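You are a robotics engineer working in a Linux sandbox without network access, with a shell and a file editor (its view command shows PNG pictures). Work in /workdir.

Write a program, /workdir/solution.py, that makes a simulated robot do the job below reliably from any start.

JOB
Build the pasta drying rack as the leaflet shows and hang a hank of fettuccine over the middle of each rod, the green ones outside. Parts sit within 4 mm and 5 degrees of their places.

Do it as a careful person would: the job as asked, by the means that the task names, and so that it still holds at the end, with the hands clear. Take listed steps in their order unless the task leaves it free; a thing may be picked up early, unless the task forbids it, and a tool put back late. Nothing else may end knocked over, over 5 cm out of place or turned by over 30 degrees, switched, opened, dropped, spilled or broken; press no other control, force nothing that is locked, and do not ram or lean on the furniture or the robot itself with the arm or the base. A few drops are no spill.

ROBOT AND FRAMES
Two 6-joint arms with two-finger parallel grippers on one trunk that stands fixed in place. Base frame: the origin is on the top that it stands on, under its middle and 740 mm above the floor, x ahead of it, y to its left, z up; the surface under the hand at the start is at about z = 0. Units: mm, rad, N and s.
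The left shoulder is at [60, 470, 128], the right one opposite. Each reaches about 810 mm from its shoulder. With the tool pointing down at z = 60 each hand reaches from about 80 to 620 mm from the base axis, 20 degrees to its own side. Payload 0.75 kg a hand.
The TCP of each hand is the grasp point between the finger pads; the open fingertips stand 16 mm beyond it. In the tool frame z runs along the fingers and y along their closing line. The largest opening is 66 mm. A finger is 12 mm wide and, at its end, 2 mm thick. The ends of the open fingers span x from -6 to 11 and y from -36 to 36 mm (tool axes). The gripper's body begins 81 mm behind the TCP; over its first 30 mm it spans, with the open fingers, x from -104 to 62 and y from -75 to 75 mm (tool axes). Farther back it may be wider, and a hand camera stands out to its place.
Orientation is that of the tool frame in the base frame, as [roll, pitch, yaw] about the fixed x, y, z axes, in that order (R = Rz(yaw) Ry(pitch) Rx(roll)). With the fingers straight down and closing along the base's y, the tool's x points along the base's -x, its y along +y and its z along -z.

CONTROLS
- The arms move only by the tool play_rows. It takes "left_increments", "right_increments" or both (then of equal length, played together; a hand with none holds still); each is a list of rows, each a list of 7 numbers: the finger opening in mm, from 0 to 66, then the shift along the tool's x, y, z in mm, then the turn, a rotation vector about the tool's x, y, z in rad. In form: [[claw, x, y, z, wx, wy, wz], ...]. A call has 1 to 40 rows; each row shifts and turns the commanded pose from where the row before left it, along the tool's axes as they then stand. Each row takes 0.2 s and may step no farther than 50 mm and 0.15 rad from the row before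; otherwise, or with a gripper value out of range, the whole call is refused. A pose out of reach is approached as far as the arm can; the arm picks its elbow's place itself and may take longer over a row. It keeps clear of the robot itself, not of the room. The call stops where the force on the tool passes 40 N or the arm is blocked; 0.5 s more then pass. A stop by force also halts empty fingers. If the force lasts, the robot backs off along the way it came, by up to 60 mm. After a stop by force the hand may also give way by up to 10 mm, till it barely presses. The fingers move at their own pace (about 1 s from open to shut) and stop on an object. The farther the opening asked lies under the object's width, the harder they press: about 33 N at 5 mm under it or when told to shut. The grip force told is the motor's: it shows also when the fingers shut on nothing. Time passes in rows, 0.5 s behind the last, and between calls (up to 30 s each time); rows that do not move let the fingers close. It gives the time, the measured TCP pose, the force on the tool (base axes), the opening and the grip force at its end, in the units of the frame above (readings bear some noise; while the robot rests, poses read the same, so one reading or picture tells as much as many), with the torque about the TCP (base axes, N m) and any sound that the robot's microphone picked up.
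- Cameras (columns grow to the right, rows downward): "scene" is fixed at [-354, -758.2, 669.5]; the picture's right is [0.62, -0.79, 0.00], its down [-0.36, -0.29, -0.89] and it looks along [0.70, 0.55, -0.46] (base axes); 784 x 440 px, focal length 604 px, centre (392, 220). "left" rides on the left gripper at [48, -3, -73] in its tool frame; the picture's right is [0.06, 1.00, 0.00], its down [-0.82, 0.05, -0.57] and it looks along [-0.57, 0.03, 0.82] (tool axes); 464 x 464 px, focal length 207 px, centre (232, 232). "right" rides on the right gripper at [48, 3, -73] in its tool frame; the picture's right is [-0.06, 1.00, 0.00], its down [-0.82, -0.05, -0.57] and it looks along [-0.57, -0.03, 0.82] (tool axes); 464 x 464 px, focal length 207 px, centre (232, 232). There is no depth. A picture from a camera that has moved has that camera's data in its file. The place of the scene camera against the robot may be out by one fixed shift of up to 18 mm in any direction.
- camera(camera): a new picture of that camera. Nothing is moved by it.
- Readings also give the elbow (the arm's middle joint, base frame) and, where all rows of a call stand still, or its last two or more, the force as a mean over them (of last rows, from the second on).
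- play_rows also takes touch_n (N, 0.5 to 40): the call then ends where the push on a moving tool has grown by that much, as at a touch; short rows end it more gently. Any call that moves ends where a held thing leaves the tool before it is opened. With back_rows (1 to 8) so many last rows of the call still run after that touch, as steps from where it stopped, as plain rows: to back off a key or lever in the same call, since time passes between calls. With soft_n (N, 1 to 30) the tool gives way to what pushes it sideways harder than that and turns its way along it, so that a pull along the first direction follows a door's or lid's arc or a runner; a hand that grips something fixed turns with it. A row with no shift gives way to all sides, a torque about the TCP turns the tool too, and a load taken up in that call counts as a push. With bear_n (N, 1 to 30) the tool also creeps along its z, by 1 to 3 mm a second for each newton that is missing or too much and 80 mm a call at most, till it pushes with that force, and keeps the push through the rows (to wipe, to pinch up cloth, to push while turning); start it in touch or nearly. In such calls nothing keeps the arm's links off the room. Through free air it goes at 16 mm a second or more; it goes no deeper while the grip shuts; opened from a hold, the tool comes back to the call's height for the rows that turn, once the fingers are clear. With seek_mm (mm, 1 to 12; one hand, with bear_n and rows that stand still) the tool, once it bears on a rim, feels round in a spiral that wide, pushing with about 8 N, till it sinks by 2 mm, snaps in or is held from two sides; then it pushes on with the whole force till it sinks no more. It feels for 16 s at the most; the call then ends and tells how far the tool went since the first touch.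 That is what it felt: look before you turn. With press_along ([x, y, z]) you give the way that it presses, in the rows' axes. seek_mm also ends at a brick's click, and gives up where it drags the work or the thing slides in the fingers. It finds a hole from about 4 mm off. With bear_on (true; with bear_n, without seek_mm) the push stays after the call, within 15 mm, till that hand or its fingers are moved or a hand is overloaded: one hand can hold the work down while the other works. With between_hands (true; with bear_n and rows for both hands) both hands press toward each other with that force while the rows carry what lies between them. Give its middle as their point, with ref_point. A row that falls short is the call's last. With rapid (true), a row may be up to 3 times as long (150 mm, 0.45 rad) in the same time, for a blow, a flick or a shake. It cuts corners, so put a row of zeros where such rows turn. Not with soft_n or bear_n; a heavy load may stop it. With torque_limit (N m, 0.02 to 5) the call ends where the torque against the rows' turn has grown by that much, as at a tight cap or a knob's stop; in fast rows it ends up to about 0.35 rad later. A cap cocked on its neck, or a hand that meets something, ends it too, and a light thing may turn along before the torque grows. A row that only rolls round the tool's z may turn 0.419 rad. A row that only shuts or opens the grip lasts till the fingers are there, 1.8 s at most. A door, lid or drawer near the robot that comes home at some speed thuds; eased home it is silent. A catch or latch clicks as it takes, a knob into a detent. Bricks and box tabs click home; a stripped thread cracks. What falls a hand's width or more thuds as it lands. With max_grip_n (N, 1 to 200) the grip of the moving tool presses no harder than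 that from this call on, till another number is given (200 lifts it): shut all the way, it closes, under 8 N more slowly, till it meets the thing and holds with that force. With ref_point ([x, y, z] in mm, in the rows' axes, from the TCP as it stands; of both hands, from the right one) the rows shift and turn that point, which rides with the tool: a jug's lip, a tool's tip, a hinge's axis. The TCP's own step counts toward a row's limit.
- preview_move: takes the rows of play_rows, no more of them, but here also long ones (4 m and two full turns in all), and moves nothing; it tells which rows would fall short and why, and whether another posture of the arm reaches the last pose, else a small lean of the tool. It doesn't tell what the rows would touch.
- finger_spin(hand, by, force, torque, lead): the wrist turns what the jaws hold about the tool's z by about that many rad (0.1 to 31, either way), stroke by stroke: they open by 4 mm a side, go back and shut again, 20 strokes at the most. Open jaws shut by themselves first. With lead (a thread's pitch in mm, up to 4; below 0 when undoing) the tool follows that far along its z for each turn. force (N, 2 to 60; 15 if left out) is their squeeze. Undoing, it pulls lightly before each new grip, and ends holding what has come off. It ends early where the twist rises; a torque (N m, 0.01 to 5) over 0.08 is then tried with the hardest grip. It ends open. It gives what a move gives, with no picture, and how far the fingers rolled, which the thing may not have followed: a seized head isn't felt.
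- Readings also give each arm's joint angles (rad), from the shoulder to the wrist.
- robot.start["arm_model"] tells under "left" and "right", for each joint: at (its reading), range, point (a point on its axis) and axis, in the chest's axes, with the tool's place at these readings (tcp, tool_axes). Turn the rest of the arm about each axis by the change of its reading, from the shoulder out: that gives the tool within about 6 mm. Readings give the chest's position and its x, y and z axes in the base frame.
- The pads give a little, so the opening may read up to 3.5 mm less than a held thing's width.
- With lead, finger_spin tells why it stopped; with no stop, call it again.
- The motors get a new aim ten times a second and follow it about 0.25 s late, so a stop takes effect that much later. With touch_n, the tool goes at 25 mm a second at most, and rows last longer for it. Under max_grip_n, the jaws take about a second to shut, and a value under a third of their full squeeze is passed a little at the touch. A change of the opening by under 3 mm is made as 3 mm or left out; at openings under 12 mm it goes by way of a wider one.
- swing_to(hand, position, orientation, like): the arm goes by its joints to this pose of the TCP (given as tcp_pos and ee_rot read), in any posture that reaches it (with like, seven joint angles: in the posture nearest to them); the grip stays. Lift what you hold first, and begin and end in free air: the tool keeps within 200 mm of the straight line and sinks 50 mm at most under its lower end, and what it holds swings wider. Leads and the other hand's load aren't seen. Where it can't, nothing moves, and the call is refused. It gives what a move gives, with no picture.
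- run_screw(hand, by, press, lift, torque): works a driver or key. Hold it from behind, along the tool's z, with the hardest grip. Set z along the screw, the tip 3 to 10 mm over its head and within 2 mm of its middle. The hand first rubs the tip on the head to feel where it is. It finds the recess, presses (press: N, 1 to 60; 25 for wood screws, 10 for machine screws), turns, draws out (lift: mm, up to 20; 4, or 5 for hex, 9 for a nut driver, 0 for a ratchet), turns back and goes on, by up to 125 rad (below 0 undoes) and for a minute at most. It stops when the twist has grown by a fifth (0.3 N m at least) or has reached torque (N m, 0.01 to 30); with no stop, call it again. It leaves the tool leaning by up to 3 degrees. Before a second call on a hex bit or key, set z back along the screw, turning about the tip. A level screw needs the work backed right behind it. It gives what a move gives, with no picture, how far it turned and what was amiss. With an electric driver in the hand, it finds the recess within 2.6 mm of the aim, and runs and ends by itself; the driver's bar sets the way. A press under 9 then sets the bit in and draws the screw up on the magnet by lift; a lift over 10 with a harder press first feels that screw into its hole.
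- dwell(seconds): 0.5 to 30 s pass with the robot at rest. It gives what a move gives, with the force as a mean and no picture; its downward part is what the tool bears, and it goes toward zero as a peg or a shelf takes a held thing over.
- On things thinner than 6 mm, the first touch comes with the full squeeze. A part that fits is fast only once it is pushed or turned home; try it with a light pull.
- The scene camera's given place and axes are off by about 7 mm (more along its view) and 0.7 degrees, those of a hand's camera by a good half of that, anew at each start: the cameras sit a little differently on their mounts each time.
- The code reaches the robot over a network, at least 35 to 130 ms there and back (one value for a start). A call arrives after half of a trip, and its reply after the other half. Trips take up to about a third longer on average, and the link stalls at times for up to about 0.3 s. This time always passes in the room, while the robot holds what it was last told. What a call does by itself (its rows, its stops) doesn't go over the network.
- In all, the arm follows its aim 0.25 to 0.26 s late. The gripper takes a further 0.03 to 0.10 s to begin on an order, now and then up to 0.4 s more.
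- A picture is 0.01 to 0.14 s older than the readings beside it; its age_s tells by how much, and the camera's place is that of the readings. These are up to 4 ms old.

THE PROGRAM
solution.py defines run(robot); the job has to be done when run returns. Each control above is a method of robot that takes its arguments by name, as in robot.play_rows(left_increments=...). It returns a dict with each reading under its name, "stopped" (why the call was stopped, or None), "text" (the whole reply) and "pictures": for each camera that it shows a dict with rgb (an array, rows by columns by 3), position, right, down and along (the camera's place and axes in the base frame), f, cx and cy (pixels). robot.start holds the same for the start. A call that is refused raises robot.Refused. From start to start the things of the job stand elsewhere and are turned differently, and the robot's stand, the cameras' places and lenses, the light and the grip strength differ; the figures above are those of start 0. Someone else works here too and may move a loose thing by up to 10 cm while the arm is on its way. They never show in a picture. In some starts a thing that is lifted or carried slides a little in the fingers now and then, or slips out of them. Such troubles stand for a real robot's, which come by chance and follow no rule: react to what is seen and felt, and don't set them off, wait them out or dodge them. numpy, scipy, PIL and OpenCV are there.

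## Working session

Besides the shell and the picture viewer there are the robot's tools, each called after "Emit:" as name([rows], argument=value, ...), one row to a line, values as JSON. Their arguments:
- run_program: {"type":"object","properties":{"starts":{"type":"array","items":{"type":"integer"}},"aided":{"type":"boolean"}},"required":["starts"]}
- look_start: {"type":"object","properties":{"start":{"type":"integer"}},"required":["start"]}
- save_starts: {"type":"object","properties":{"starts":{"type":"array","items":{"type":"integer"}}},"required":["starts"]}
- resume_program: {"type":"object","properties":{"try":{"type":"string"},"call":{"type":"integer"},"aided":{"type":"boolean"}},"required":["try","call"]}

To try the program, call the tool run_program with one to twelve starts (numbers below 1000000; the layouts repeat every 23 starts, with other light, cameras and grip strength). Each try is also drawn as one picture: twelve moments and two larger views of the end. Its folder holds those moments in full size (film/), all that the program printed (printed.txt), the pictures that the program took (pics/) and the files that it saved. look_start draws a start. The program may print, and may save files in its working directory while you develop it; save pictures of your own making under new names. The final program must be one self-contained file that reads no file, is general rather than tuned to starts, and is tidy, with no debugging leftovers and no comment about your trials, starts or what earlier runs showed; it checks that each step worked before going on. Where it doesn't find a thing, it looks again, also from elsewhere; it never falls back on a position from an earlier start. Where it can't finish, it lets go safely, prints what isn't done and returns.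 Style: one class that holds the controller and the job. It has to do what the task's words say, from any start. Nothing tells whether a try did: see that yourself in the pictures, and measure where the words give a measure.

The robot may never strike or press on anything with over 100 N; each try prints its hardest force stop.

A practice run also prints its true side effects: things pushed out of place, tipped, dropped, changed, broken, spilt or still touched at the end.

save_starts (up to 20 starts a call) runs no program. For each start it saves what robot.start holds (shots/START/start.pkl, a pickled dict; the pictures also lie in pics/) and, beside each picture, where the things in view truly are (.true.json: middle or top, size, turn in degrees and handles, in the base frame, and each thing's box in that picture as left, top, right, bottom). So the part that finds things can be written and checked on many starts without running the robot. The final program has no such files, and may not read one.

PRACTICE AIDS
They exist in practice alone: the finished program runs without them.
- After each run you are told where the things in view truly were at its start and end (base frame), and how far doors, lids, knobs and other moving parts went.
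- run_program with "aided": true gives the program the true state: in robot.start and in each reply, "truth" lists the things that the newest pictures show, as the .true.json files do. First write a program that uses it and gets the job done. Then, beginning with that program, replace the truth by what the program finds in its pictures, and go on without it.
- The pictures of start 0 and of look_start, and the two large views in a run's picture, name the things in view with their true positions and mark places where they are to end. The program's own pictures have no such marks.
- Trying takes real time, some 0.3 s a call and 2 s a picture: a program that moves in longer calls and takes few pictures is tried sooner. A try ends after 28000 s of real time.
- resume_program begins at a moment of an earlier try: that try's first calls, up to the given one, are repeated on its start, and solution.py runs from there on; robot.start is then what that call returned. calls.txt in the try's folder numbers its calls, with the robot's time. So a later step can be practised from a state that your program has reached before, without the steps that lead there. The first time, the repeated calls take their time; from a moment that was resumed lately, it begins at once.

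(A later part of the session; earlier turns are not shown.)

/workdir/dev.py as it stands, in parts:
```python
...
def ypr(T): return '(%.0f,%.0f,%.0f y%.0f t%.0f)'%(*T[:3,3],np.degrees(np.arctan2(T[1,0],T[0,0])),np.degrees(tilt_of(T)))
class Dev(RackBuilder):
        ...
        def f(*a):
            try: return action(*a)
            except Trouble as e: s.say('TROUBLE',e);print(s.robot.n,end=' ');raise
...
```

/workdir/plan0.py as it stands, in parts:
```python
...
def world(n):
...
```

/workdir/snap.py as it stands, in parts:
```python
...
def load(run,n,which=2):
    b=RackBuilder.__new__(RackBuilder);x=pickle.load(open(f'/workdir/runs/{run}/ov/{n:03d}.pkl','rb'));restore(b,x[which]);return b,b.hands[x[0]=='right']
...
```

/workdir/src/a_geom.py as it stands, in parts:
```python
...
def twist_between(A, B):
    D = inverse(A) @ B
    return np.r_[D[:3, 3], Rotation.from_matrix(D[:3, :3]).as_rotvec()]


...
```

View /workdir/runs/025_start35/film.png

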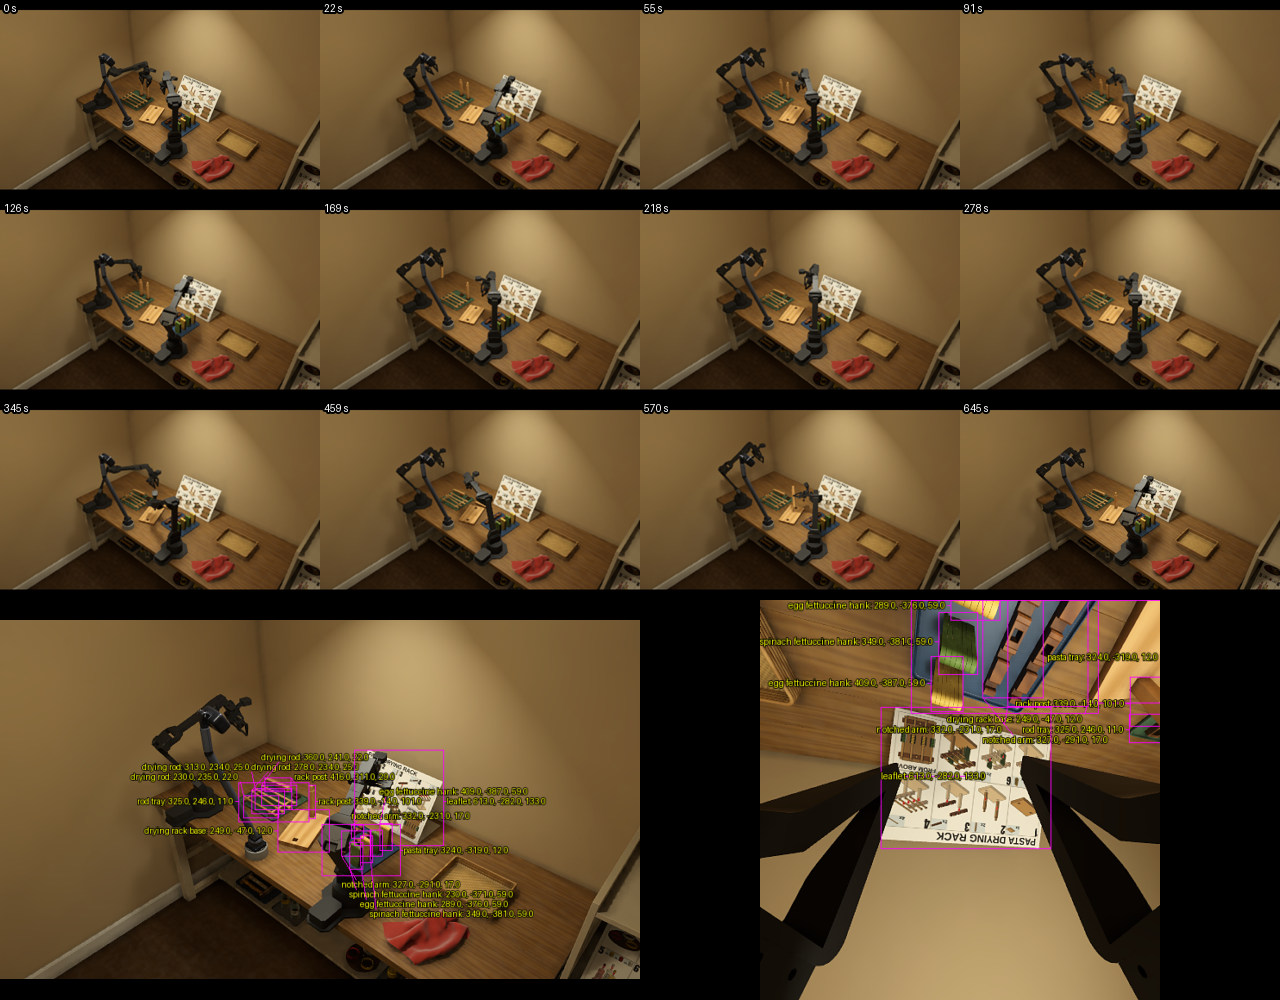

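```bash
cd /workdir && cat crop.py snap.py && python3 -c "
import cv2,numpy as np
ims=[cv2.resize(cv2.imread(f'runs/025_start35/ov/{n:03d}.jpg'),(620,620),interpolation=cv2.INTER_AREA) for n in (22,24,26,29,31,35)]
cv2.imwrite('v/a.jpg',np.vstack([np.hstack(ims[:3]),np.hstack(ims[3:])]))"
```

```text
import cv2,numpy as np
from snap import *
def crops(run,ns,point,half=45,size=380,cols=4):
    L=[]
    for n in ns:
        b,h=load(run,n);im=cv2.imread(f'/workdir/runs/{run}/ov/{n:03d}.jpg')
        p=apply(inverse(b.camera(h)),point(b));u=(p[:2]/p[2]*207+232)*2
        L.append(cv2.resize(cv2.getRectSubPix(im,(4*half,4*half),(float(u[0]),float(u[1]))),(size,size),interpolation=cv2.INTER_CUBIC))
        cv2.putText(L[-1],f'{n} {u.round()}',(3,15),0,.5,(0,0,255),1)
    while len(L)%cols: L.append(0*L[0])
    cv2.imwrite('/workdir/v/a.jpg',np.vstack([np.hstack(L[i:i+cols]) for i in range(0,len(L),cols)]))
from dev import *
def load(run,n,which=2):
    b=RackBuilder.__new__(RackBuilder);x=pickle.load(open(f'/workdir/runs/{run}/ov/{n:03d}.pkl','rb'));restore(b,x[which]);return b,b.hands[x[0]=='right']
if __name__=='__main__':
  for n in sys.argv[2:]:
    for w in (1,2):
        b,h=load(sys.argv[1],int(n),w)
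        print(n,w,*[p.kind[:2]+ypr(b.where(p))+'L'*p.lost for p in b.parts][:7],(h.errors[0]/DEG).round(1))
```

View /workdir/v/a.jpg

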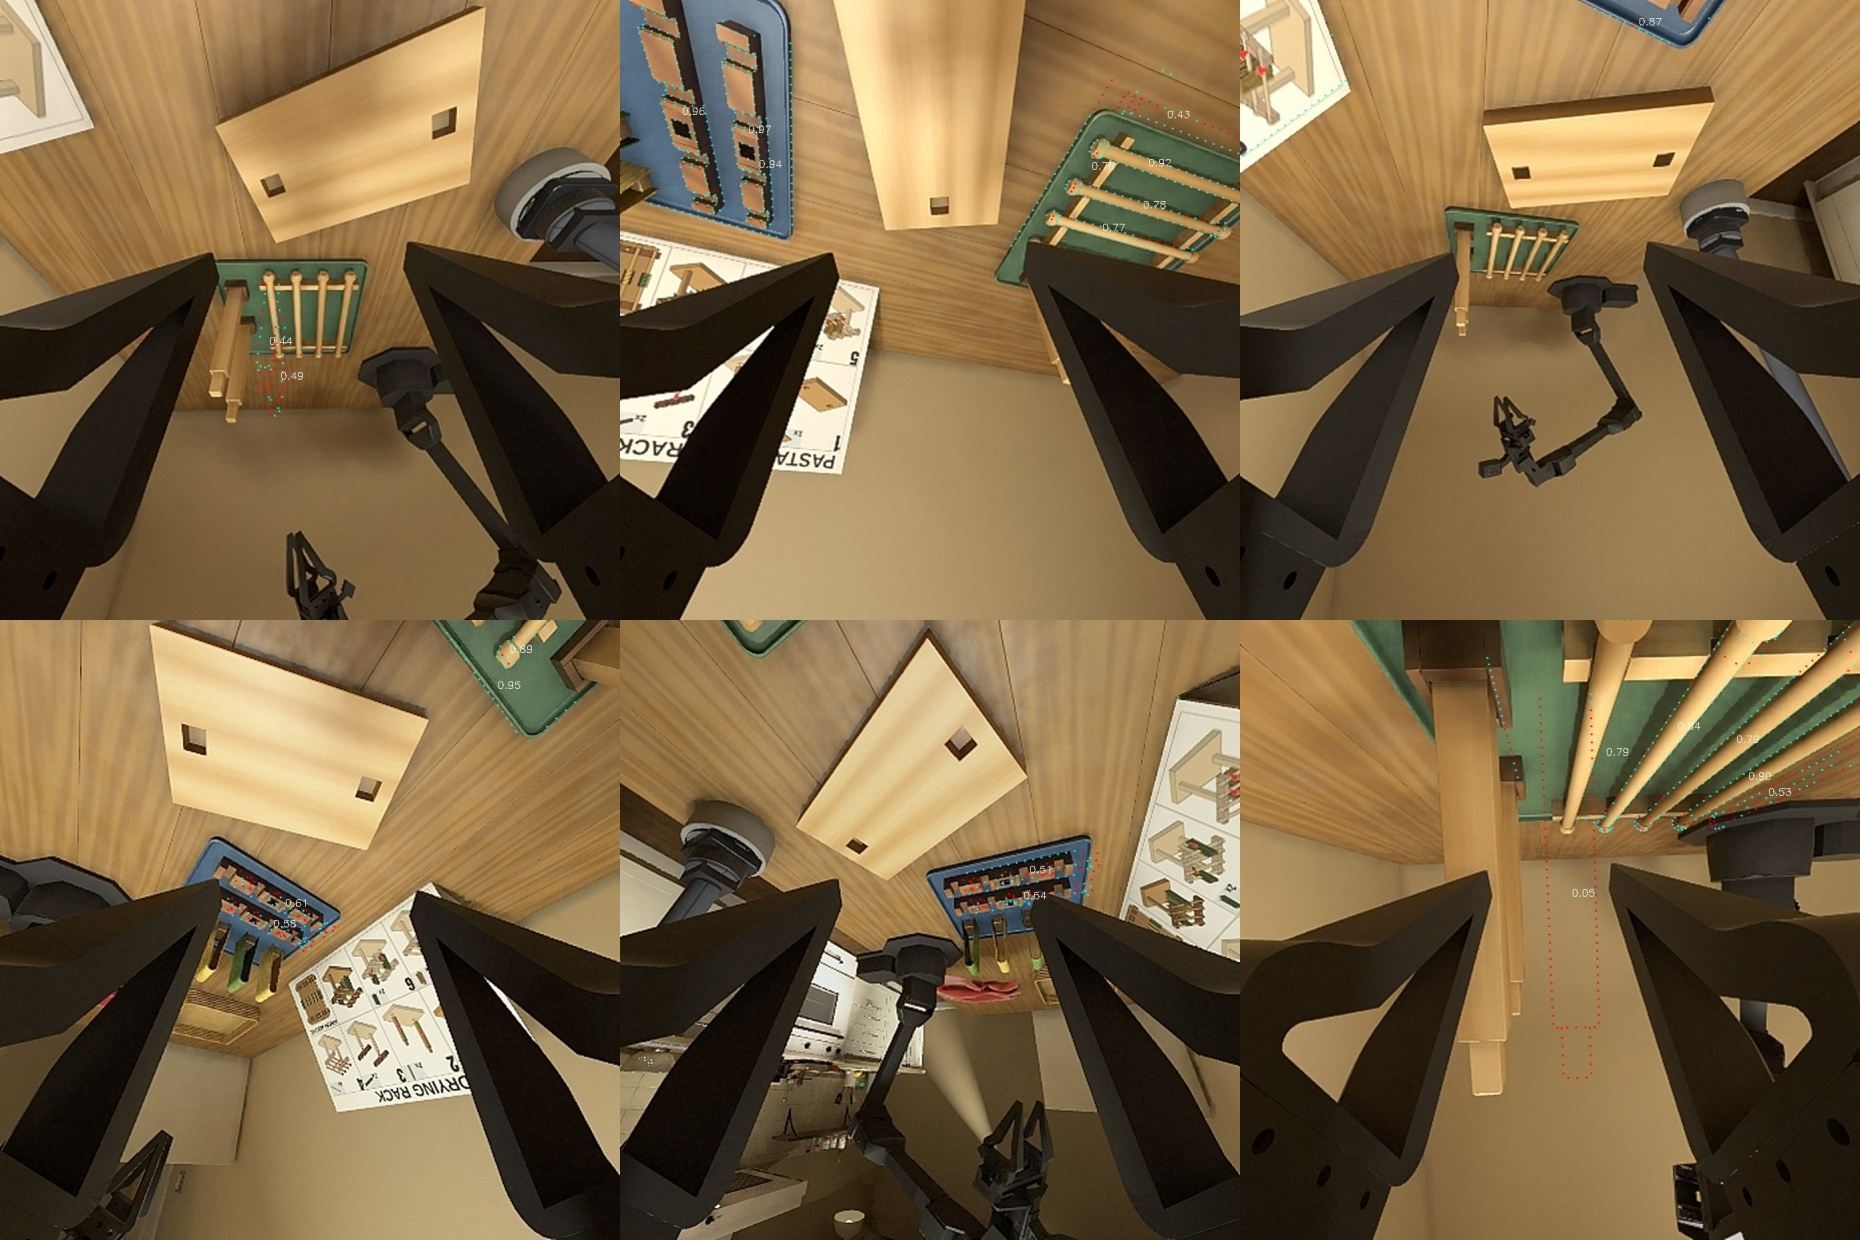

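```bash
cd /workdir && awk '$1>=192 && $1<=235' runs/025_start29/log.txt | grep -v truth | cut -c1-200; echo; awk '$1>=312 && $1<=345' runs/025_start29/log.txt | grep -v truth | cut -c1-200; tail -12 runs/025_start29/log.txt | cut -c1-250
```

```text
192   at [ 0.5 -0.3 16. ] [ 0.5 -0.  15.1] miss [ 0.5 -0.2 -0.5] F [  6. -14.   2.]
193   at [-1.1  0.6  6.4] [-1.  -1.1  9. ] miss [-1.1 -0.3  2.7] F [-2.  5.  1.]
194   at [ 0.6  0.4 23.7] [ 0.6 -0.5 23. ] miss [ 0.6 -0.  -0.7] F [ 1. -1. -5.]
195   look l ba98/43 pa93/41 ro*84/54 gr89/16 gr73/24 ye92/20
196   at [-0.7  0.3 18.8] [-0.7  0.  17.9] miss [-0.7  0.2  0.3] F [  6. -14.   1.]
197   at [-0.4  0.4 15.5] [-0.4  0.7 15.4] miss [-0.4  0.5 -0.6] F [  3. -12.   3.]
198   at [0.2 0.7 7. ] [ 0.2 -1.3  9.1] miss [ 0.2 -0.3  3. ] F [-1.  3.  2.]
199   at [ 0.5 -1.2 23.2] [ 0.5 -0.9 23.2] miss [ 0.5 -1.  -0.8] F [ 1. -2. -6.]
200   look l ba99/39 pa92/42 ro*84/53 gr91/16 gr76/22 ye94/20
201   at [ 0.4 -1.2 22.2] [ 0.4 -0.1 21.2] miss [ 0.8 -0.1  3.7] F [ 1. -3.  2.]
202   at [-0.7  0.1 16. ] [-0.7 -0.7 15. ] miss [-0.3  0.2 -0.5] F [ 1. -2.  4.]
203   at [-2.1 -0.2  6.6] [-2.1 -2.2  8.8] miss [-1.6 -0.7  2.7] F [ 1. -2.  6.]
204   at [-0.4  0.8 21.8] [-0.4  1.1 21.5] miss [-0.4  1.  -2.3] F [ 0. -3. -5.]
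205   look l ba100/41 pa96/41 ro*81/53 gr92/16 gr77/24 ye96/20
206   at [-2.7 -1.8 18.8] [-2.7 -2.  18.2] miss [-0.6 -1.   0.5] F [0. 1. 2.]
207   at [-3.  -1.1 13.8] [-3.  -0.8 13.4] miss [-0.8  0.  -2.4] F [ 1. -6.  3.]
208   at [-2.5 -0.6  8.1] [-2.4 -1.1  9.9] miss [-0.3  0.1  4. ] F [ 1. -2.  4.]
209   at [ 0.4  0.7 25.8] [ 0.4  1.1 26.8] miss [0.4 0.9 2.3] F [ 0. -1. -5.]
210   look l ba99/38 pa100/41 ro*83/53 gr93/12 gr71/21 ye94/19
211   at [-2.6  0.3 18.7] [-2.6  0.3 18.3] miss [-0.1  0.4  0.5] F [ 2. -1.  4.]
212   at [-2.3 -0.  15. ] [-2.3 -0.1 14.7] miss [ 0.2  0.1 -1.2] F [0. 2. 3.]
213   at [-2.6 -0.5  5.5] [-2.6 -2.6  7.8] miss [-0.1 -1.4  1.7] F [ 1. -5.  5.]
214   at [-1.6 -0.5  4.4] [-1.5 -2.8  7.5] miss [-1.5 -1.6  2. ] F [ 1. -3.  3.]
215   look l ba95/37 pa94/46 ro*94/53 gr93/20 gr72/28 ye98/25
216   at [ 0.2 -0.1  6.1] [ 0.2 -2.4  8.2] miss [ 0.2 -1.3  3.6] F [-4. 11. -2.]
217   at [-0.6 -0.6  2.8] [-0.6 -3.3  5.7] miss [-0.6 -2.   4.2] F [ 2. -7.  7.]
218   look l ba96/37 pa96/45 ro*81/49 ba94/13 gr92/21 gr77/30 ye96/27
218 TROUBLE the rod does not go into its place
221 INSERT l w12 l48f c1.4+0.0 at [ 260. -142.  188.] swing [0. 0.]
223   look l ba99/42 le100/12 pa93/45 ro*79/49 gr92/15 gr73/24 ye94/20
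224   at [ 1.3  0.7 24.7] [ 1.3  0.3 23.6] miss [1.3 0.5 0.2] F [-0. -1.  3.]
225   look l ba99/42 le100/12 pa94/45 ro*80/52 gr93/17 gr80/26 ye98/23 ye100/12
226   at [-0.3 -0.1 16.6] [-0.3  0.5 15.9] miss [-0.3  0.2 -1.7] F [  4. -14.   2.]
227   at [ 0.  -0.9 17.4] [ 0.  -0.2 16.8] miss [ 0.  -0.6  1.1] F [  4. -12.   0.]
228   at [0.2 0.4 8.5] [ 0.2 -1.2  9.8] miss [ 0.2 -0.4  4.1] F [-0. -0.  3.]
229   at [ 0.4 -0.1 22.7] [ 0.4  0.1 22.7] miss [ 0.4 -0.  -1.3] F [ 1. -2. -5.]
230   look l ba100/42 le100/12 pa95/44 ro*93/50 gr95/14 gr78/24 ye97/23
231   at [ 0.1 -0.3 18.6] [ 0.1 -0.2 18.3] miss [ 0.1 -0.2  0.5] F [  4. -15.   1.]
232   at [-0.5 -0.1 16.2] [-0.5 -0.1 16.1] miss [-0.5 -0.1  0.2] F [  4. -13.   2.]
233   at [-1.8  0.1  7.6] [-1.8 -0.   7.7] miss [-1.8  0.   2.6] F [ 0. -1.  4.]
234   at [-1.7 -0.1  7.1] [-1.7 -0.   7.6] miss [-1.7 -0.1  3.4] F [ 0. -3.  4.]
235   look l ba96/38 pa99/41 ro*91/49 ba90/12 gr92/20 gr86/26 ye96/22

312   at [ 0.3 -0.7 -1.3] [ 0.3 -1.2 -1.1] miss [ 0.3 -0.9 -1.2] F [ 3. -9.  3.]
313   look l ba88/103 ro100/21 ro*95/42 ro95/17 ro99/36 ba92/25 po98/30
316   look l ba90/71 ro100/33 pa100/36 ro98/79 ro97/50 ro99/73 ro96/62 ba84/17 ba90/58 po96/28 gr87/23
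316 END [-0.   0.7 -0.3  0.1 -0.6  0.2] (230,15,189 y11 t1)
316 PICK yellow hank r w22 l13 c0.0+0.0 at [ 283. -405.   56.] t 499.0 cpu 61
318   look r ba93/49 pa97/88 ro78/46 ro72/23 ro91/12 ba66/24 po84/44 gr87/43 gr83/42 ye81/48 ye95/29
320   look r ba98/53 pa91/92 ro93/50 ba76/25 po91/46 gr94/51 gr77/50 ye92/56 ye99/15
324   look r ba84/18 pa90/44 ro56/31 ro85/18 ba62/18 po95/45 gr98/63 gr81/60 ye*86/55 ye100/15
324 held 20.7 [-0.9  0.5  1.9  0.9  1.  -0.1]
324 INSERT r w22 l13 c0.6+0.0 at [249. -91. 144.] swing [0. 0.]
327   look r ba96/29 pa100/32 ro75/64 ro94/66 ro46/26 ro86/60 ba74/30 gr71/18 ye*82/54
327 TROUBLE the rod is not where it was
330 FIND rod (248,-91,190 y10 t1)
333   look l ba97/31 ro97/82 ro92/47 ro90/70 ba85/89 ba83/97 po98/21 po98/18
335   look l ba92/32 ro91/70 ro92/47 ro91/67 ba94/90 ba87/77 po100/20
337   look l ba98/30 ro96/81 ro93/48 ro91/69 ba85/94 ba83/96 po98/20 po98/18
337   recognise rod 130 True 1.23/0.94 (249,-92,190 y12 t1)
339   look l ba97/15 ro97/53 ro93/71 ro87/86 ro92/85 ba92/107 ba84/98 po94/17 po99/34
341   look l ba95/17 ro96/52 ro97/67 ro86/86 ro94/83 ba92/104 ba83/98 po98/17 po100/34
341   recognise rod 15 True 1.20/0.89 (249,-93,189 y11 t4)
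341 found (250,-92,190 y10 t1)
341 INSERT r w22 l13 c0.5+0.0 at [250. -92. 144.] swing [0. 0.]
343   look r ba93/30 pa100/33 ro90/62 ro94/67 ro73/27 ro90/61 ba81/32 gr65/14 ye*82/53
344   at [ -1.3   0.3 118.5] miss [-1.3  0.3 -1.5] F [ 5. 12.  7.]
345   look r ba92/31 pa100/33 ro92/60 ro94/65 ro82/25 ro90/59 ba82/36 gr69/14 ye*82/53
458   at [-1.5 -0.4  2.2] miss [-1.5 -0.4 -2.8] F [ 6. 18.  6.]
459   at [-0.7 -0.3  5.2] miss [-0.7 -0.3  0.7] F [ -5. -14.  -6.]
460   at [0.2 0.4 3.7] miss [ 0.2  0.4 -0.3] F [2. 4. 3.]
461   at [ 0.2 -0.9  1. ] miss [ 0.2 -0.9 -0.5] F [ 6. 19.  6.]
462   look r ro99/44 ro92/41 ro95/19 ba88/46 po90/16 gr*87/40 ye96/39
465   look r ba97/35 ro92/46 ro88/63 ro93/16 ro89/40 ba78/56 gr91/55 ye90/53 ye96/27
465 END [ 1.4 -0.4  1.7 -0.3 -0.7 -0.6] (232,17,145 y10 t1)
467   look r ba68/68 ro87/29 ro84/83 ro85/83 ro87/50 ba84/115 ba83/101 po96/25 po86/22 gr98/17 gr97/29 ye90/29 ye93/29
469   look r ba89/32 ro87/38 ro90/91 ro87/71 ro85/49 ba80/122 ba76/84 po80/32 po93/14 gr100/19 gr97/60 ye93/32 ye96/25
469 INSPECT [ 1.6  0.1 -0.5  0.2 -0.1  0. ] [ 1.5  0.4 -0.5  0.6  0.1 -0.2] [-0.5  0.1 -0.4  0.1 -0.1  0.5] [-1.  -0.3 -0.4 -0.3  0.2 -0.5]
473 JUDGE ro3/0/0 ro2/1/0 ro2/0/0 ro2/1/0 ye1/1/0 ye2/1/0 ba1/0/0 ba0/0/0 po1/0/0 po0/0/0 gr1/0/0 gr1/0/0
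473 DONE t 740.0 cpu 83
```

```bash
cd /workdir && awk '$1>=215 && $1<=250' runs/025_start30/log.txt | grep -v truth | cut -c1-200; echo; awk '$1>=180 && $1<=228' runs/025_start33/log.txt | cut -c1-200
```

```text
215   look r ro97/23 ro90/63 ro19/29
217   look r ro92/17 ro91/52 ro12/26
221   look r ro87/12 ro*94/44 ro50/23
221 held 10.7 [-0.9  0.   0.8 -0.1  0.2  0.1]
221 INSERT r w12 l30 c1.5+0.0 at [ 328. -169.  189.] swing [0. 0.]
223   look r ba95/28 le100/27 ro100/19 pa100/23 ro91/24 ro99/30 ro*90/44 ba100/20 po81/23
224   at [-0.6 -0.4 23.5] [-0.6 -0.6 23.2] miss [-0.6 -0.5 -0.7] F [2. 3. 3.]
225   look r ba97/30 le100/25 ro100/30 pa100/23 ro100/23 ro92/29 ro*87/44 ba100/12 po97/16
226   at [-0.6  0.1 16.8] [-0.6  0.1 17.4] miss [-0.6  0.1 -0.9] F [-2. -2.  1.]
227   at [-0.2 -0.9 15.3] [-0.2  0.2 15.9] miss [-0.2 -0.4 -0.4] F [0. 1. 2.]
228   at [0.2 0.7 5.7] [0.2 0.9 6.2] miss [0.2 0.8 1. ] F [-0. -0.  3.]
229   at [0.2 0.9 4.7] [0.2 0.7 5.2] miss [0.2 0.8 1. ] F [-0.  1.  4.]
230   look r ba100/30 le100/26 ro100/28 pa100/16 ro99/17 ro100/23 ro*91/44 po91/14 ro35/25
231   at [ 0.7 -0.2  4.4] [0.7 0.7 4.5] miss [0.7 0.3 0.9] F [1. 2. 2.]
232   at [ 0.3 -0.2  2.1] [0.3 0.1 2.4] miss [ 0.3 -0.  -0.8] F [2. 4. 3.]
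233   at [1.5 0.5 2.1] [ 1.5 -0.2  0.7] miss [1.5 0.2 1.4] F [3. 3. 7.]
234   look r ba98/30 le100/24 ro100/27 pa100/17 ro100/15 ro93/21 ro*88/41 po100/16 ro34/30
237   look r ba99/47 le100/24 ro100/15 pa100/29 ro92/39 ro98/49 ro84/59 ba95/37 po86/45 ro58/19
237 END [-0.7  0.1 -0.3 -0.   0.2 -0. ] (328,-170,189 y12 t0)
237 FIND rod (348,134,13 y-92 t4)
240   look l ba97/65 ro99/81 ro81/12 ba91/44 po80/29 po98/20
242   look l ro95/91 ro60/24 ba77/19
244   look l ba85/45 ro99/82 ba90/35
244   recognise rod 130 True 1.25/0.85 (355,146,22 y90 t25)
246   look l ba88/63 ro96/100 ro74/90
248   look l ba99/64 ro80/69 ro73/90
248   recognise rod 15 True 1.16/0.76 (355,145,23 y-90 t6)
248 found (355,146,24 y-90 t1)
248 PICK rod l w12 l1 c0.0+0.1 at [355. 146.  24.] t 377.7 cpu 52
250   look l ba93/54 ro99/48 ro95/93 po98/46

180   look l ba100/38 le100/24 pa99/38 ro*90/46 gr90/37 gr92/26 ye84/35 ye79/20
181   at [-0.3 -0.  22.4] [-0.3 -0.1 22. ] miss [-0.3 -0.1 -1.8] F [ 0. -0.  3.]
182   look l ba99/40 le100/13 pa100/30 ro*89/47 ro100/46 ba88/16 gr93/35 gr93/28 ye84/29 ye83/18
183   at [-0.2  0.2 16.8] [-0.2 -0.6 16.4] miss [-0.2 -0.2 -1.4] F [ 3. -5.  3.]
184   at [ 0.3  0.1 15.1] [ 0.3 -0.8 14.7] miss [ 0.3 -0.4 -1.1] F [-2.  3. -0.]
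185   at [0.6 0.6 6.2] [0.6 0.6 6.1] miss [0.6 0.6 1.2] F [ 1. -1.  4.]
186   at [0.8 0.5 3.8] [0.8 0.5 3.7] miss [ 0.8  0.5 -0.2] F [ 1. -3.  3.]
187   look l ba100/39 le100/14 pa100/29 ro*85/43 ro99/43 ba96/27 gr90/24 gr90/20 ye86/23
188   at [ 1.4 -0.2  0.4] [ 1.4  0.8 -0.2] miss [ 1.4  0.3 -3.4] F [  6. -10.   2.]
189   at [ 0.6 -0.   5.5] [ 0.6 -0.3  3.7] miss [ 0.6 -0.2  1.6] F [-1.  2. -5.]
190   at [-0.8  0.4  4.6] [-0.8  0.9  4.8] miss [-0.8  0.6  2.2] F [ 3. -6.  3.]
191   at [-1.1  0.7  4.3] [-1.1 -0.   4.1] miss [-1.1  0.3  2.2] F [ 5. -8.  1.]
192   at [-0.1 -0.2 -0.4] [-0.1 -0.5  0.2] miss [-0.1 -0.4 -0.1] F [  8. -12.   2.]
193   look l ba100/37 le100/14 pa100/32 ro*94/42 ro99/41 ba89/29 po74/12 gr89/24 gr89/19 ye90/22
193      truth drying rod [296.0, -136.0, 188.0] -2.0 45
196   look l ba96/51 pa100/33 ro88/80 ro97/62 ba64/68 po91/16 po100/16 gr95/28 gr97/17 ye87/25
196      truth notched arm [203.0, -58.0, 182.0] 178.0 2
196      truth notched arm [393.0, -65.0, 182.0] -2.0 3
196      truth drying rod [298.0, -91.0, 188.0] 178.0 42
196      truth drying rod [297.0, -142.0, 186.0] -3.0 43
196 END [-2.7  1.3  2.2  0.1  0.6  0.6] (298,-90,191 y178 t0)
198   look l ba95/41 ro92/85 ro92/69 ba95/116 ba55/158 po98/53 po100/29
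200   look l ba100/29 ro86/82 ro91/66 ba94/159 ba69/119 po96/38 po100/53
200 INSPECT redo
200 PICK rod r w12 l15 c0.2+0.0 at [297. -89. 191.] t 314.0 cpu 44
202   look r ba91/71 le99/63 ro100/45 pa100/14 ro67/25 ro72/86 ro94/65 ba87/40 po78/37 gr81/15 ye72/34
204   look r ba92/74 le100/60 ro99/45 pa97/46 ro72/66 ro96/47 ba78/33 po86/41 ye64/31
208   look r ba93/42 le95/45 ro100/43 pa97/46 ro*81/52 ro70/46 ba45/20 po28/29 gr83/12 ye70/31
208 held 10.6 [ 0.3 -0.2 -0.2  0.1  0.1 -0.1]
208 INSERT r w12 l15 c0.2+0.0 at [295. -91. 188.] swing [0. 0.]
210   look r ba94/41 le100/31 ro100/44 pa97/46 ro*83/52 ro83/46 ba39/15 ye69/31 po32/27
210 TROUBLE the bar is not where it was
213 FIND bar (391,-63,182 y178 t2)
216   look l ba92/34 ro90/55 ba94/121 po100/31 po84/52
218   look l ba92/37 ro93/72 ba89/66 po72/54
220   look l ba89/41 ro95/48 ba92/129 po41/39 po98/37
220   recognise bar 130 True 1.11/0.91 (391,-60,182 y178 t0)
222   look l ba91/30 pa100/34 ro93/64 ba96/149 ye66/17 po92/50
224   look l ba99/56 ro89/43 ba97/96 ba96/157 po90/37 po96/47
224   recognise bar 15 True 1.15/0.94 (391,-59,183 y178 t1)
224 found (391,-60,182 y178 t1)
224 INSERT r w12 l15 c0.2+0.0 at [295. -88. 189.] swing [0. 0.]
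226   look r ba94/39 le100/26 ro99/45 pa100/47 ro58/16 ro*79/52 ro96/48 ba96/15 po72/25 ye71/29
227   at [ 0.1 -0.6 23.8] [ 0.1 -1.1 23. ] miss [ 0.1 -0.8 -0.6] F [ 5. 11.  3.]
228   look r ba95/72 le100/25 ro100/46 pa100/44 ro*84/52 ro100/39 ba100/15 po79/23 ye55/25
```

```bash
cd /workdir && cat ed.py && cat > t.py <<'E'
from plan0 import *
for n in range(23):
    b=world(n);print(n,*[p.kind[:2]+ypr(p.pose) for p in b.parts if p.kind in('base','rod tray','pasta tray','leaflet')])
E
python3 t.py; python3 plan0.py 8 20 7
```

```text
def sub(f,a,b):
    f=f if '/' in f or f.endswith('.py') else next(iter(__import__('glob').glob(f'src/{f}_*.py')))
    s=open(f).read();assert s.count(a)==1,(f,s.count(a),a);open(f,'w').write(s.replace(a,b))
def between(f,a,e,b):
    "replaces from the start of a to the start of e"
    f=f if '/' in f or f.endswith('.py') else next(iter(__import__('glob').glob(f'src/{f}_*.py')))
    s=open(f).read();i=s.index(a);j=s.index(e,i+1) if e else len(s);open(f,'w').write(s[:i]+b+s[j:])
0 ba(363,-72,12 y164 t0) le(598,-462,133 y-89 t30) pa(324,-377,12 y-95 t0) ro(333,198,11 y-91 t0)
1 ba(291,-3,12 y173 t0) le(594,-409,133 y-92 t30) pa(326,-316,12 y-88 t0) ro(325,245,11 y-90 t0)
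2 ba(395,-64,12 y-86 t0) le(592,-380,133 y-90 t30) pa(325,-335,12 y-90 t0) ro(325,245,11 y-90 t0)
3 ba(290,-84,12 y155 t0) le(592,-430,133 y-90 t30) pa(323,-385,12 y-92 t0) ro(325,195,11 y-90 t0)
4 ba(253,-48,12 y75 t0) le(593,-334,133 y-88 t30) pa(325,-335,12 y-90 t0) ro(325,245,11 y-90 t0)
5 ba(306,-7,12 y10 t0) le(592,-385,133 y-88 t30) pa(327,-320,12 y-87 t0) ro(325,245,11 y-90 t0)
6 ba(247,-60,12 y-169 t0) le(596,-326,133 y-91 t30) pa(321,-335,12 y-92 t0) ro(325,245,11 y-90 t0)
7 ba(325,-141,12 y13 t0) le(597,-470,133 y-92 t30) pa(326,-404,12 y-101 t0) ro(325,145,11 y-90 t0)
8 ba(301,-181,12 y169 t0) le(592,-480,133 y-90 t30) pa(325,-435,12 y-90 t0) ro(325,145,11 y-90 t0)
9 ba(371,-29,12 y156 t0) pa(325,-335,12 y-90 t0) ro(325,245,11 y-90 t0)
10 ba(298,-57,12 y-1 t0) pa(321,-339,12 y-92 t0) ro(325,245,11 y-90 t0)
11 ba(276,-26,12 y-26 t0) le(592,-383,133 y-90 t30) pa(328,-308,12 y-92 t0) ro(325,245,11 y-90 t0)
12 ba(249,-47,12 y20 t0) le(595,-281,133 y-92 t30) pa(324,-319,12 y-95 t0) ro(325,245,11 y-90 t0)
13 ba(367,-35,12 y-16 t0) le(592,-380,133 y-90 t30) pa(325,-335,12 y-90 t0) ro(325,250,11 y-85 t0)
14 ba(281,-49,12 y95 t0) le(595,-373,133 y-91 t30) pa(325,-335,12 y-90 t0) ro(325,245,11 y-90 t0)
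15 ba(253,-43,12 y-96 t0) le(596,-430,133 y-88 t30) pa(326,-325,12 y-90 t0) ro(330,248,11 y-91 t0)
16 ba(394,-52,12 y-75 t0) le(596,-384,133 y-90 t30) pa(326,-339,12 y-91 t0) ro(325,245,11 y-90 t0)
17 ba(350,-48,12 y125 t0) le(592,-391,133 y-91 t30) pa(322,-338,12 y-91 t0) ro(325,245,11 y-90 t0)
18 ba(333,-105,12 y138 t0) le(600,-414,133 y-90 t30) pa(319,-404,12 y-92 t0) ro(325,195,11 y-90 t0)
19 ba(370,-98,12 y-98 t0) le(597,-454,133 y-88 t30) pa(321,-378,12 y-92 t0) ro(325,195,11 y-90 t0)
20 ba(293,-132,12 y17 t0) le(595,-468,133 y-89 t30) pa(332,-425,12 y-94 t0) ro(325,145,11 y-90 t0)
21 ba(309,-86,12 y-1 t0) le(592,-380,133 y-90 t30) pa(327,-317,12 y-95 t0) ro(328,251,11 y-91 t0)
22 ba(249,-69,12 y-13 t0) le(594,-373,133 y-91 t30) pa(328,-348,12 y-95 t0) ro(338,248,11 y-88 t0)
8 r0w22 | l0w22 | r1w47 | r1w47 | l1w12 | r3w12 | l1w12 | NONE | r1w22s18/0 | r0w22 | r1w22s18/0 | r1w22s18/0 13s
20 r0w22 | r1w22 | r1w47 | r1w47 | l1w12 | r1w12 | r3w12 | l0w12 | r0w22 | r0w22 | r1w22 | r2w22s18/0 8s
7 r0w22 | l0w22 | r1w47 | r1w47 | l1w12 | r2w12 | r4w12 | l0w12 | r0w22 | r0w22 | r1w22 | r1w22s18/0 8s
```

```bash
cd /workdir && cat > t2.py <<'E'
from snap import *
import glob
E=[]
for d in sorted(glob.glob('runs/02[45]_*')):
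    if d.endswith('35'): continue
    n=max(int(f[-7:-4]) for f in glob.glob(d+'/ov/*.pkl'))
    b,h=load(d[5:],n)
    for h in b.hands:
        E.append(np.r_[h.errors[0]/DEG,h.errors[1]*1000,twist_between(h.given_mount,h.mount)*[1,1,1,57,57,57]])
        print(d[5:],h.name[0],E[-1].round(1))
E=np.array(E);print(E.mean(0).round(1));print(E.std(0).round(1))
E
python3 t2.py
```

```text
024_start23 l [ 1.  -0.6  0.5 -1.4  3.3  3.7  0.   0.7 -1.4  5.2 12.   0.  -1.2  0.5 -3.4 -0.  -0.1  0. ]
024_start23 r [ 0.7 -0.2 -0.2 -0.4  0.5  3.3  0.   0.3  1.1 15.3  1.3  0.  -0.5  2.4  4.9 -0.  -0.2  0.3]
024_start24 l [-1.5  0.5 -0.2  4.   0.3  0.   0.   0.2 -0.8  3.6 12.   0.  -0.4  2.9 -2.2  0.2  0.1 -0.2]
024_start24 r [-1.1 -0.   0.4  3.2  1.  -0.9  0.   0.1 -1.5  8.8  5.7  0.   2.2 -0.1  0.1 -0.4  0.2 -0.2]
024_start25 l [ 0.6  0.3  0.5 -1.5 -1.  -0.1  0.   0.1 -3.1 -1.   1.5  0.  -1.6  5.6 -5.2 -0.4  0.3  0.1]
024_start25 r [ 0.5  0.1 -0.2 -1.7 -0.7  3.   0.  -0.   0.2 17.8 14.7  0.   4.3  4.5  1.  -0.1 -0.1 -0. ]
024_start26 l [-0.8  0.5 -0.6  0.8  0.  -2.1  0.  -0.2 -0.   1.7  6.3  0.  -1.   2.5  3.2 -0.4  0.  -0. ]
024_start26 r [ 1.  -0.  -0.6 -3.7  1.   2.5  0.  -0.2  3.7 18.   9.9  0.   1.   3.5  3.1 -0.  -0.1  0.1]
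024_start27 l [-0.2  0.4 -0.   0.9  1.6 -3.3  0.   0.7 -2.1  0.6 11.3  0.  -0.4  4.3  2.2  0.1  0.3 -0.1]
024_start27 r [ 0.1  0.7 -0.8 -0.6  2.2  4.   0.  -0.2  0.6  4.5  7.3  0.  -0.5  0.3  6.8  0.1  0.3 -0.1]
024_start28 l [ 0.1 -0.5  0.5  0.2  0.2  2.3  0.   0.5 -0.9 16.6  7.1  0.   1.1  2.2 -5.2  0.2  0.5 -0.2]
024_start28 r [-1.4 -0.3  0.7  4.4 -0.1 -1.7  0.   0.  -1.7  7.2 11.7  0.  -0.6  3.2 10.  -0.4 -0.3 -0.2]
025_start29 l [ 0.5  0.3 -0.  -2.1 -0.1 -1.2  0.   0.1 -2.1 -4.   9.5  0.  -1.2 -3.7  4.5 -0.3  0.4  0.1]
025_start29 r [-0.4 -0.3  0.5 -0.6  1.1 -1.   0.   0.5  1.1  9.3  9.9  0.  -3.6  1.  -0.4 -0.2 -0.3  0.5]
025_start30 l [-0.7 -0.   0.3  2.2  1.4 -4.   0.   0.9 -2.1 10.2  4.2  0.   3.3 -0.8  0.8  0.   0.3 -0.4]
025_start30 r [ 0.6  0.3 -0.1 -1.5  1.4 -2.1  0.   0.  -0.8 10.8  7.8  0.  -2.  -0.7  4.8  0.1 -0.5  0.3]
025_start32 l [ 0.6  0.3 -0.5 -0.7  1.   2.3  0.   0.1 -0.2  0.1  7.3  0.   1.6 -2.9  7.6 -0.1  0.1  0.1]
025_start32 r [ 0.1 -0.3  0.7  0.5 -1.2  3.1  0.   0.3 -2.8 16.9 -2.3  0.   1.2  6.4  9.3 -0.1 -0.3  0.1]
025_start33 l [ 0.3  0.1 -0.3 -0.6  1.1 -1.9  0.   0.1  1.3  4.   6.8  0.   0.5  0.2  6.7 -0.1  0.1 -0.1]
025_start33 r [-0.5 -0.  -0.   1.3  0.6 -1.5  0.   0.   0.4 12.2  6.6  0.   3.2 -4.4 -4.   0.  -0.4 -0. ]
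025_start34 l [ 1.  -0.4  0.1 -2.   0.6 -0.4  0.   0.4  0.5  0.7 13.6  0.   0.2  2.2  3.4 -0.1  0.5  0.3]
025_start34 r [-1.2 -0.6 -0.1  3.3  0.1 -2.7  0.   0.3  2.2 14.5  8.7  0.  -4.8  0.1  4.4 -0.  -0.2  0. ]
[-0.   0.   0.   0.2  0.7  0.1  0.   0.2 -0.4  7.9  7.9  0.   0.   1.3  2.4 -0.1  0.   0. ]
[0.8 0.4 0.4 2.1 1.  2.4 0.  0.3 1.6 6.6 4.1 0.  2.1 2.8 4.4 0.2 0.3 0.2]
```

```bash
cd /workdir && awk '$1>=130' runs/025_start35/log.txt | grep -v "look" | cut -c1-170 | head -70
```

```text
130      truth rack post [371.0, -6.0, 156.0] -80.0 43
130 TROUBLE the base is not where it was
133 FIND base (274,-58,12 y-163 t0)
137      truth rack post [298.0, 419.0, 313.0] -13.0 48
141   recognise base 130 True 1.36/0.96 (272,-57,14 y-163 t1)
141 found (273,-57,13 y-163 t0)
141 INSERT l w22 l30 c0.3+0.0 at [363. -30. 102.] swing [0. 0.]
146   at [-1.6 -2.4 32.1] miss [0.9 0.1 0.1] F [-6. 11. -4.]
147      truth rack post [367.0, -12.0, 140.0] -75.0 48
149   at [-2.2 -2.5 24.6] miss [ 0.5  0.1 -2.4] F [ 1. -3.  2.]
150   at [-2.1 -1.6 18.5] miss [0.3 0.7 1.6] F [ 0. -1.  3.]
151   at [ 4.7  3.8 17.8] miss [1.  0.1 2. ] F [-8. 12. -3.]
152   at [ 3.2  3.7 12.3] miss [ 0.4  0.9 -0.7] F [  8. -15.   1.]
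153   at [0.5 1.3 9.9] miss [-0.5  0.3 -1.1] F [  8. -11.  -1.]
154   at [ 0.1  0.1 -0.6] miss [ 0.1  0.1 -2.1] F [ 2. -4.  2.]
155   at [-1.4 -0.1 -2.8] miss [-1.4 -0.1 -0.3] F [ 1. -2.  3.]
156      truth rack post [372.0, -3.0, 104.0] -79.0 43
160      truth rack post [421.0, -32.0, 11.0] -176.0 90
161 TROUBLE the post is not where it was
163 FIND post (364,-31,101 y-163 t0)
172   recognise post 130 True 1.34/0.94 (447,-50,10 y-178 t90)
172 TROUBLE the right camera cannot get a view
174 FIND post (407,159,103 y-90 t1)
181   recognise post 130 False 0.90/0.61 (531,32,18 y-10 t82)
181 TROUBLE a post is not to be seen
183 FIND post (408,159,103 y-90 t1)
190   recognise post 200 True 1.32/0.92 (406,-44,11 y-177 t90)
190 TROUBLE the left camera cannot get a view
192 FIND rod (316,225,24 y-96 t3)
199   recognise rod 130 True 1.30/0.90 (303,225,25 y-89 t10)
203   recognise rod 15 True 1.23/0.83 (303,225,26 y-89 t4)
203 found (303,225,26 y-89 t2)
203 TROUBLE no grip takes a post to its place
205 FIND post (445,-48,12 y178 t88)
213   recognise post 200 True 1.30/0.90 (447,-49,12 y-179 t90)
213 TROUBLE the right camera cannot get a view
215 FIND post (407,-43,12 y-17 t90)
222   recognise post 270 True 1.34/0.94 (407,-45,10 y10 t90)
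222 TROUBLE the left camera cannot get a view
224 FIND post (447,-49,12 y-179 t90)
231   recognise post 270 False 0.94/0.57 (492,-177,5 y-4 t87)
231 TROUBLE a post is not to be seen
233 FIND post (447,-49,12 y-179 t90)
240   recognise post 340 True 1.27/0.87 (446,-50,11 y-179 t89)
240 TROUBLE the right camera cannot get a view
242 FIND post (407,-44,12 y-4 t90)
249   recognise post 340 False 0.94/0.55 (495,222,14 y-3 t83)
249 TROUBLE a post is not to be seen
251 PICK post r w22 l2 c2.3+1.2 at [446. -49.  11.] t 548.0 cpu 91
259      truth rack post [421.0, -33.0, 47.0] -176.0 90
259 held 21.0 [-0.2 -1.3 -0.3  1.   0.2 -0.5]
259 INSERT r w22 l89 c1.3+0.0 at [363. -31. 101.] swing [0. 0.]
265   at [ 4.  -2.6 30.9] miss [ 1.4 -0.1 -1.2] F [-7. -4.  3.]
266      truth rack post [344.0, -18.0, 132.0] 20.0 7
268   at [ 3.  -3.  28.7] miss [ 0.7 -0.7  1.6] F [-6. -4.  3.]
269   at [ 3.6 -2.1 18.6] miss [1.2 0.3 1.5] F [-8. -5.  5.]
270   at [ 0.5  1.7 16.7] miss [ 4.1 -1.9  0.2] F [-9. -5.  4.]
271   at [-1.1  2.   9.9] miss [ 1.6 -0.8 -3.2] F [ 8.  6. -7.]
272   at [-0.8  2.   8. ] miss [ 0.3  0.9 -3. ] F [ 9.  5. -8.]
273   at [-1.4  1.5 -0.4] miss [-1.4  1.5 -1.9] F [ 2. -1.  4.]
274   at [-1.2  1.1 -0.9] miss [-1.2  1.1  1.6] F [-1. -2.  5.]
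275      truth rack post [340.0, -16.0, 101.0] 20.0 1
280 END [-0.4 -0.6 -0.7  0.9 -0.3  0.8] (363,-31,101 y-162 t1)
280 FIND bar (347,-247,17 y-97 t1)
287   recognise bar 130 True 1.33/0.93 (347,-247,16 y-97 t0)
291   recognise bar 15 True 1.34/0.94 (347,-247,17 y-97 t1)
291 found (347,-247,17 y-97 t0)
291 TROUBLE there is no post left to take
293 TROUBLE there is no post left to take
295 TROUBLE there is no post left to take
```

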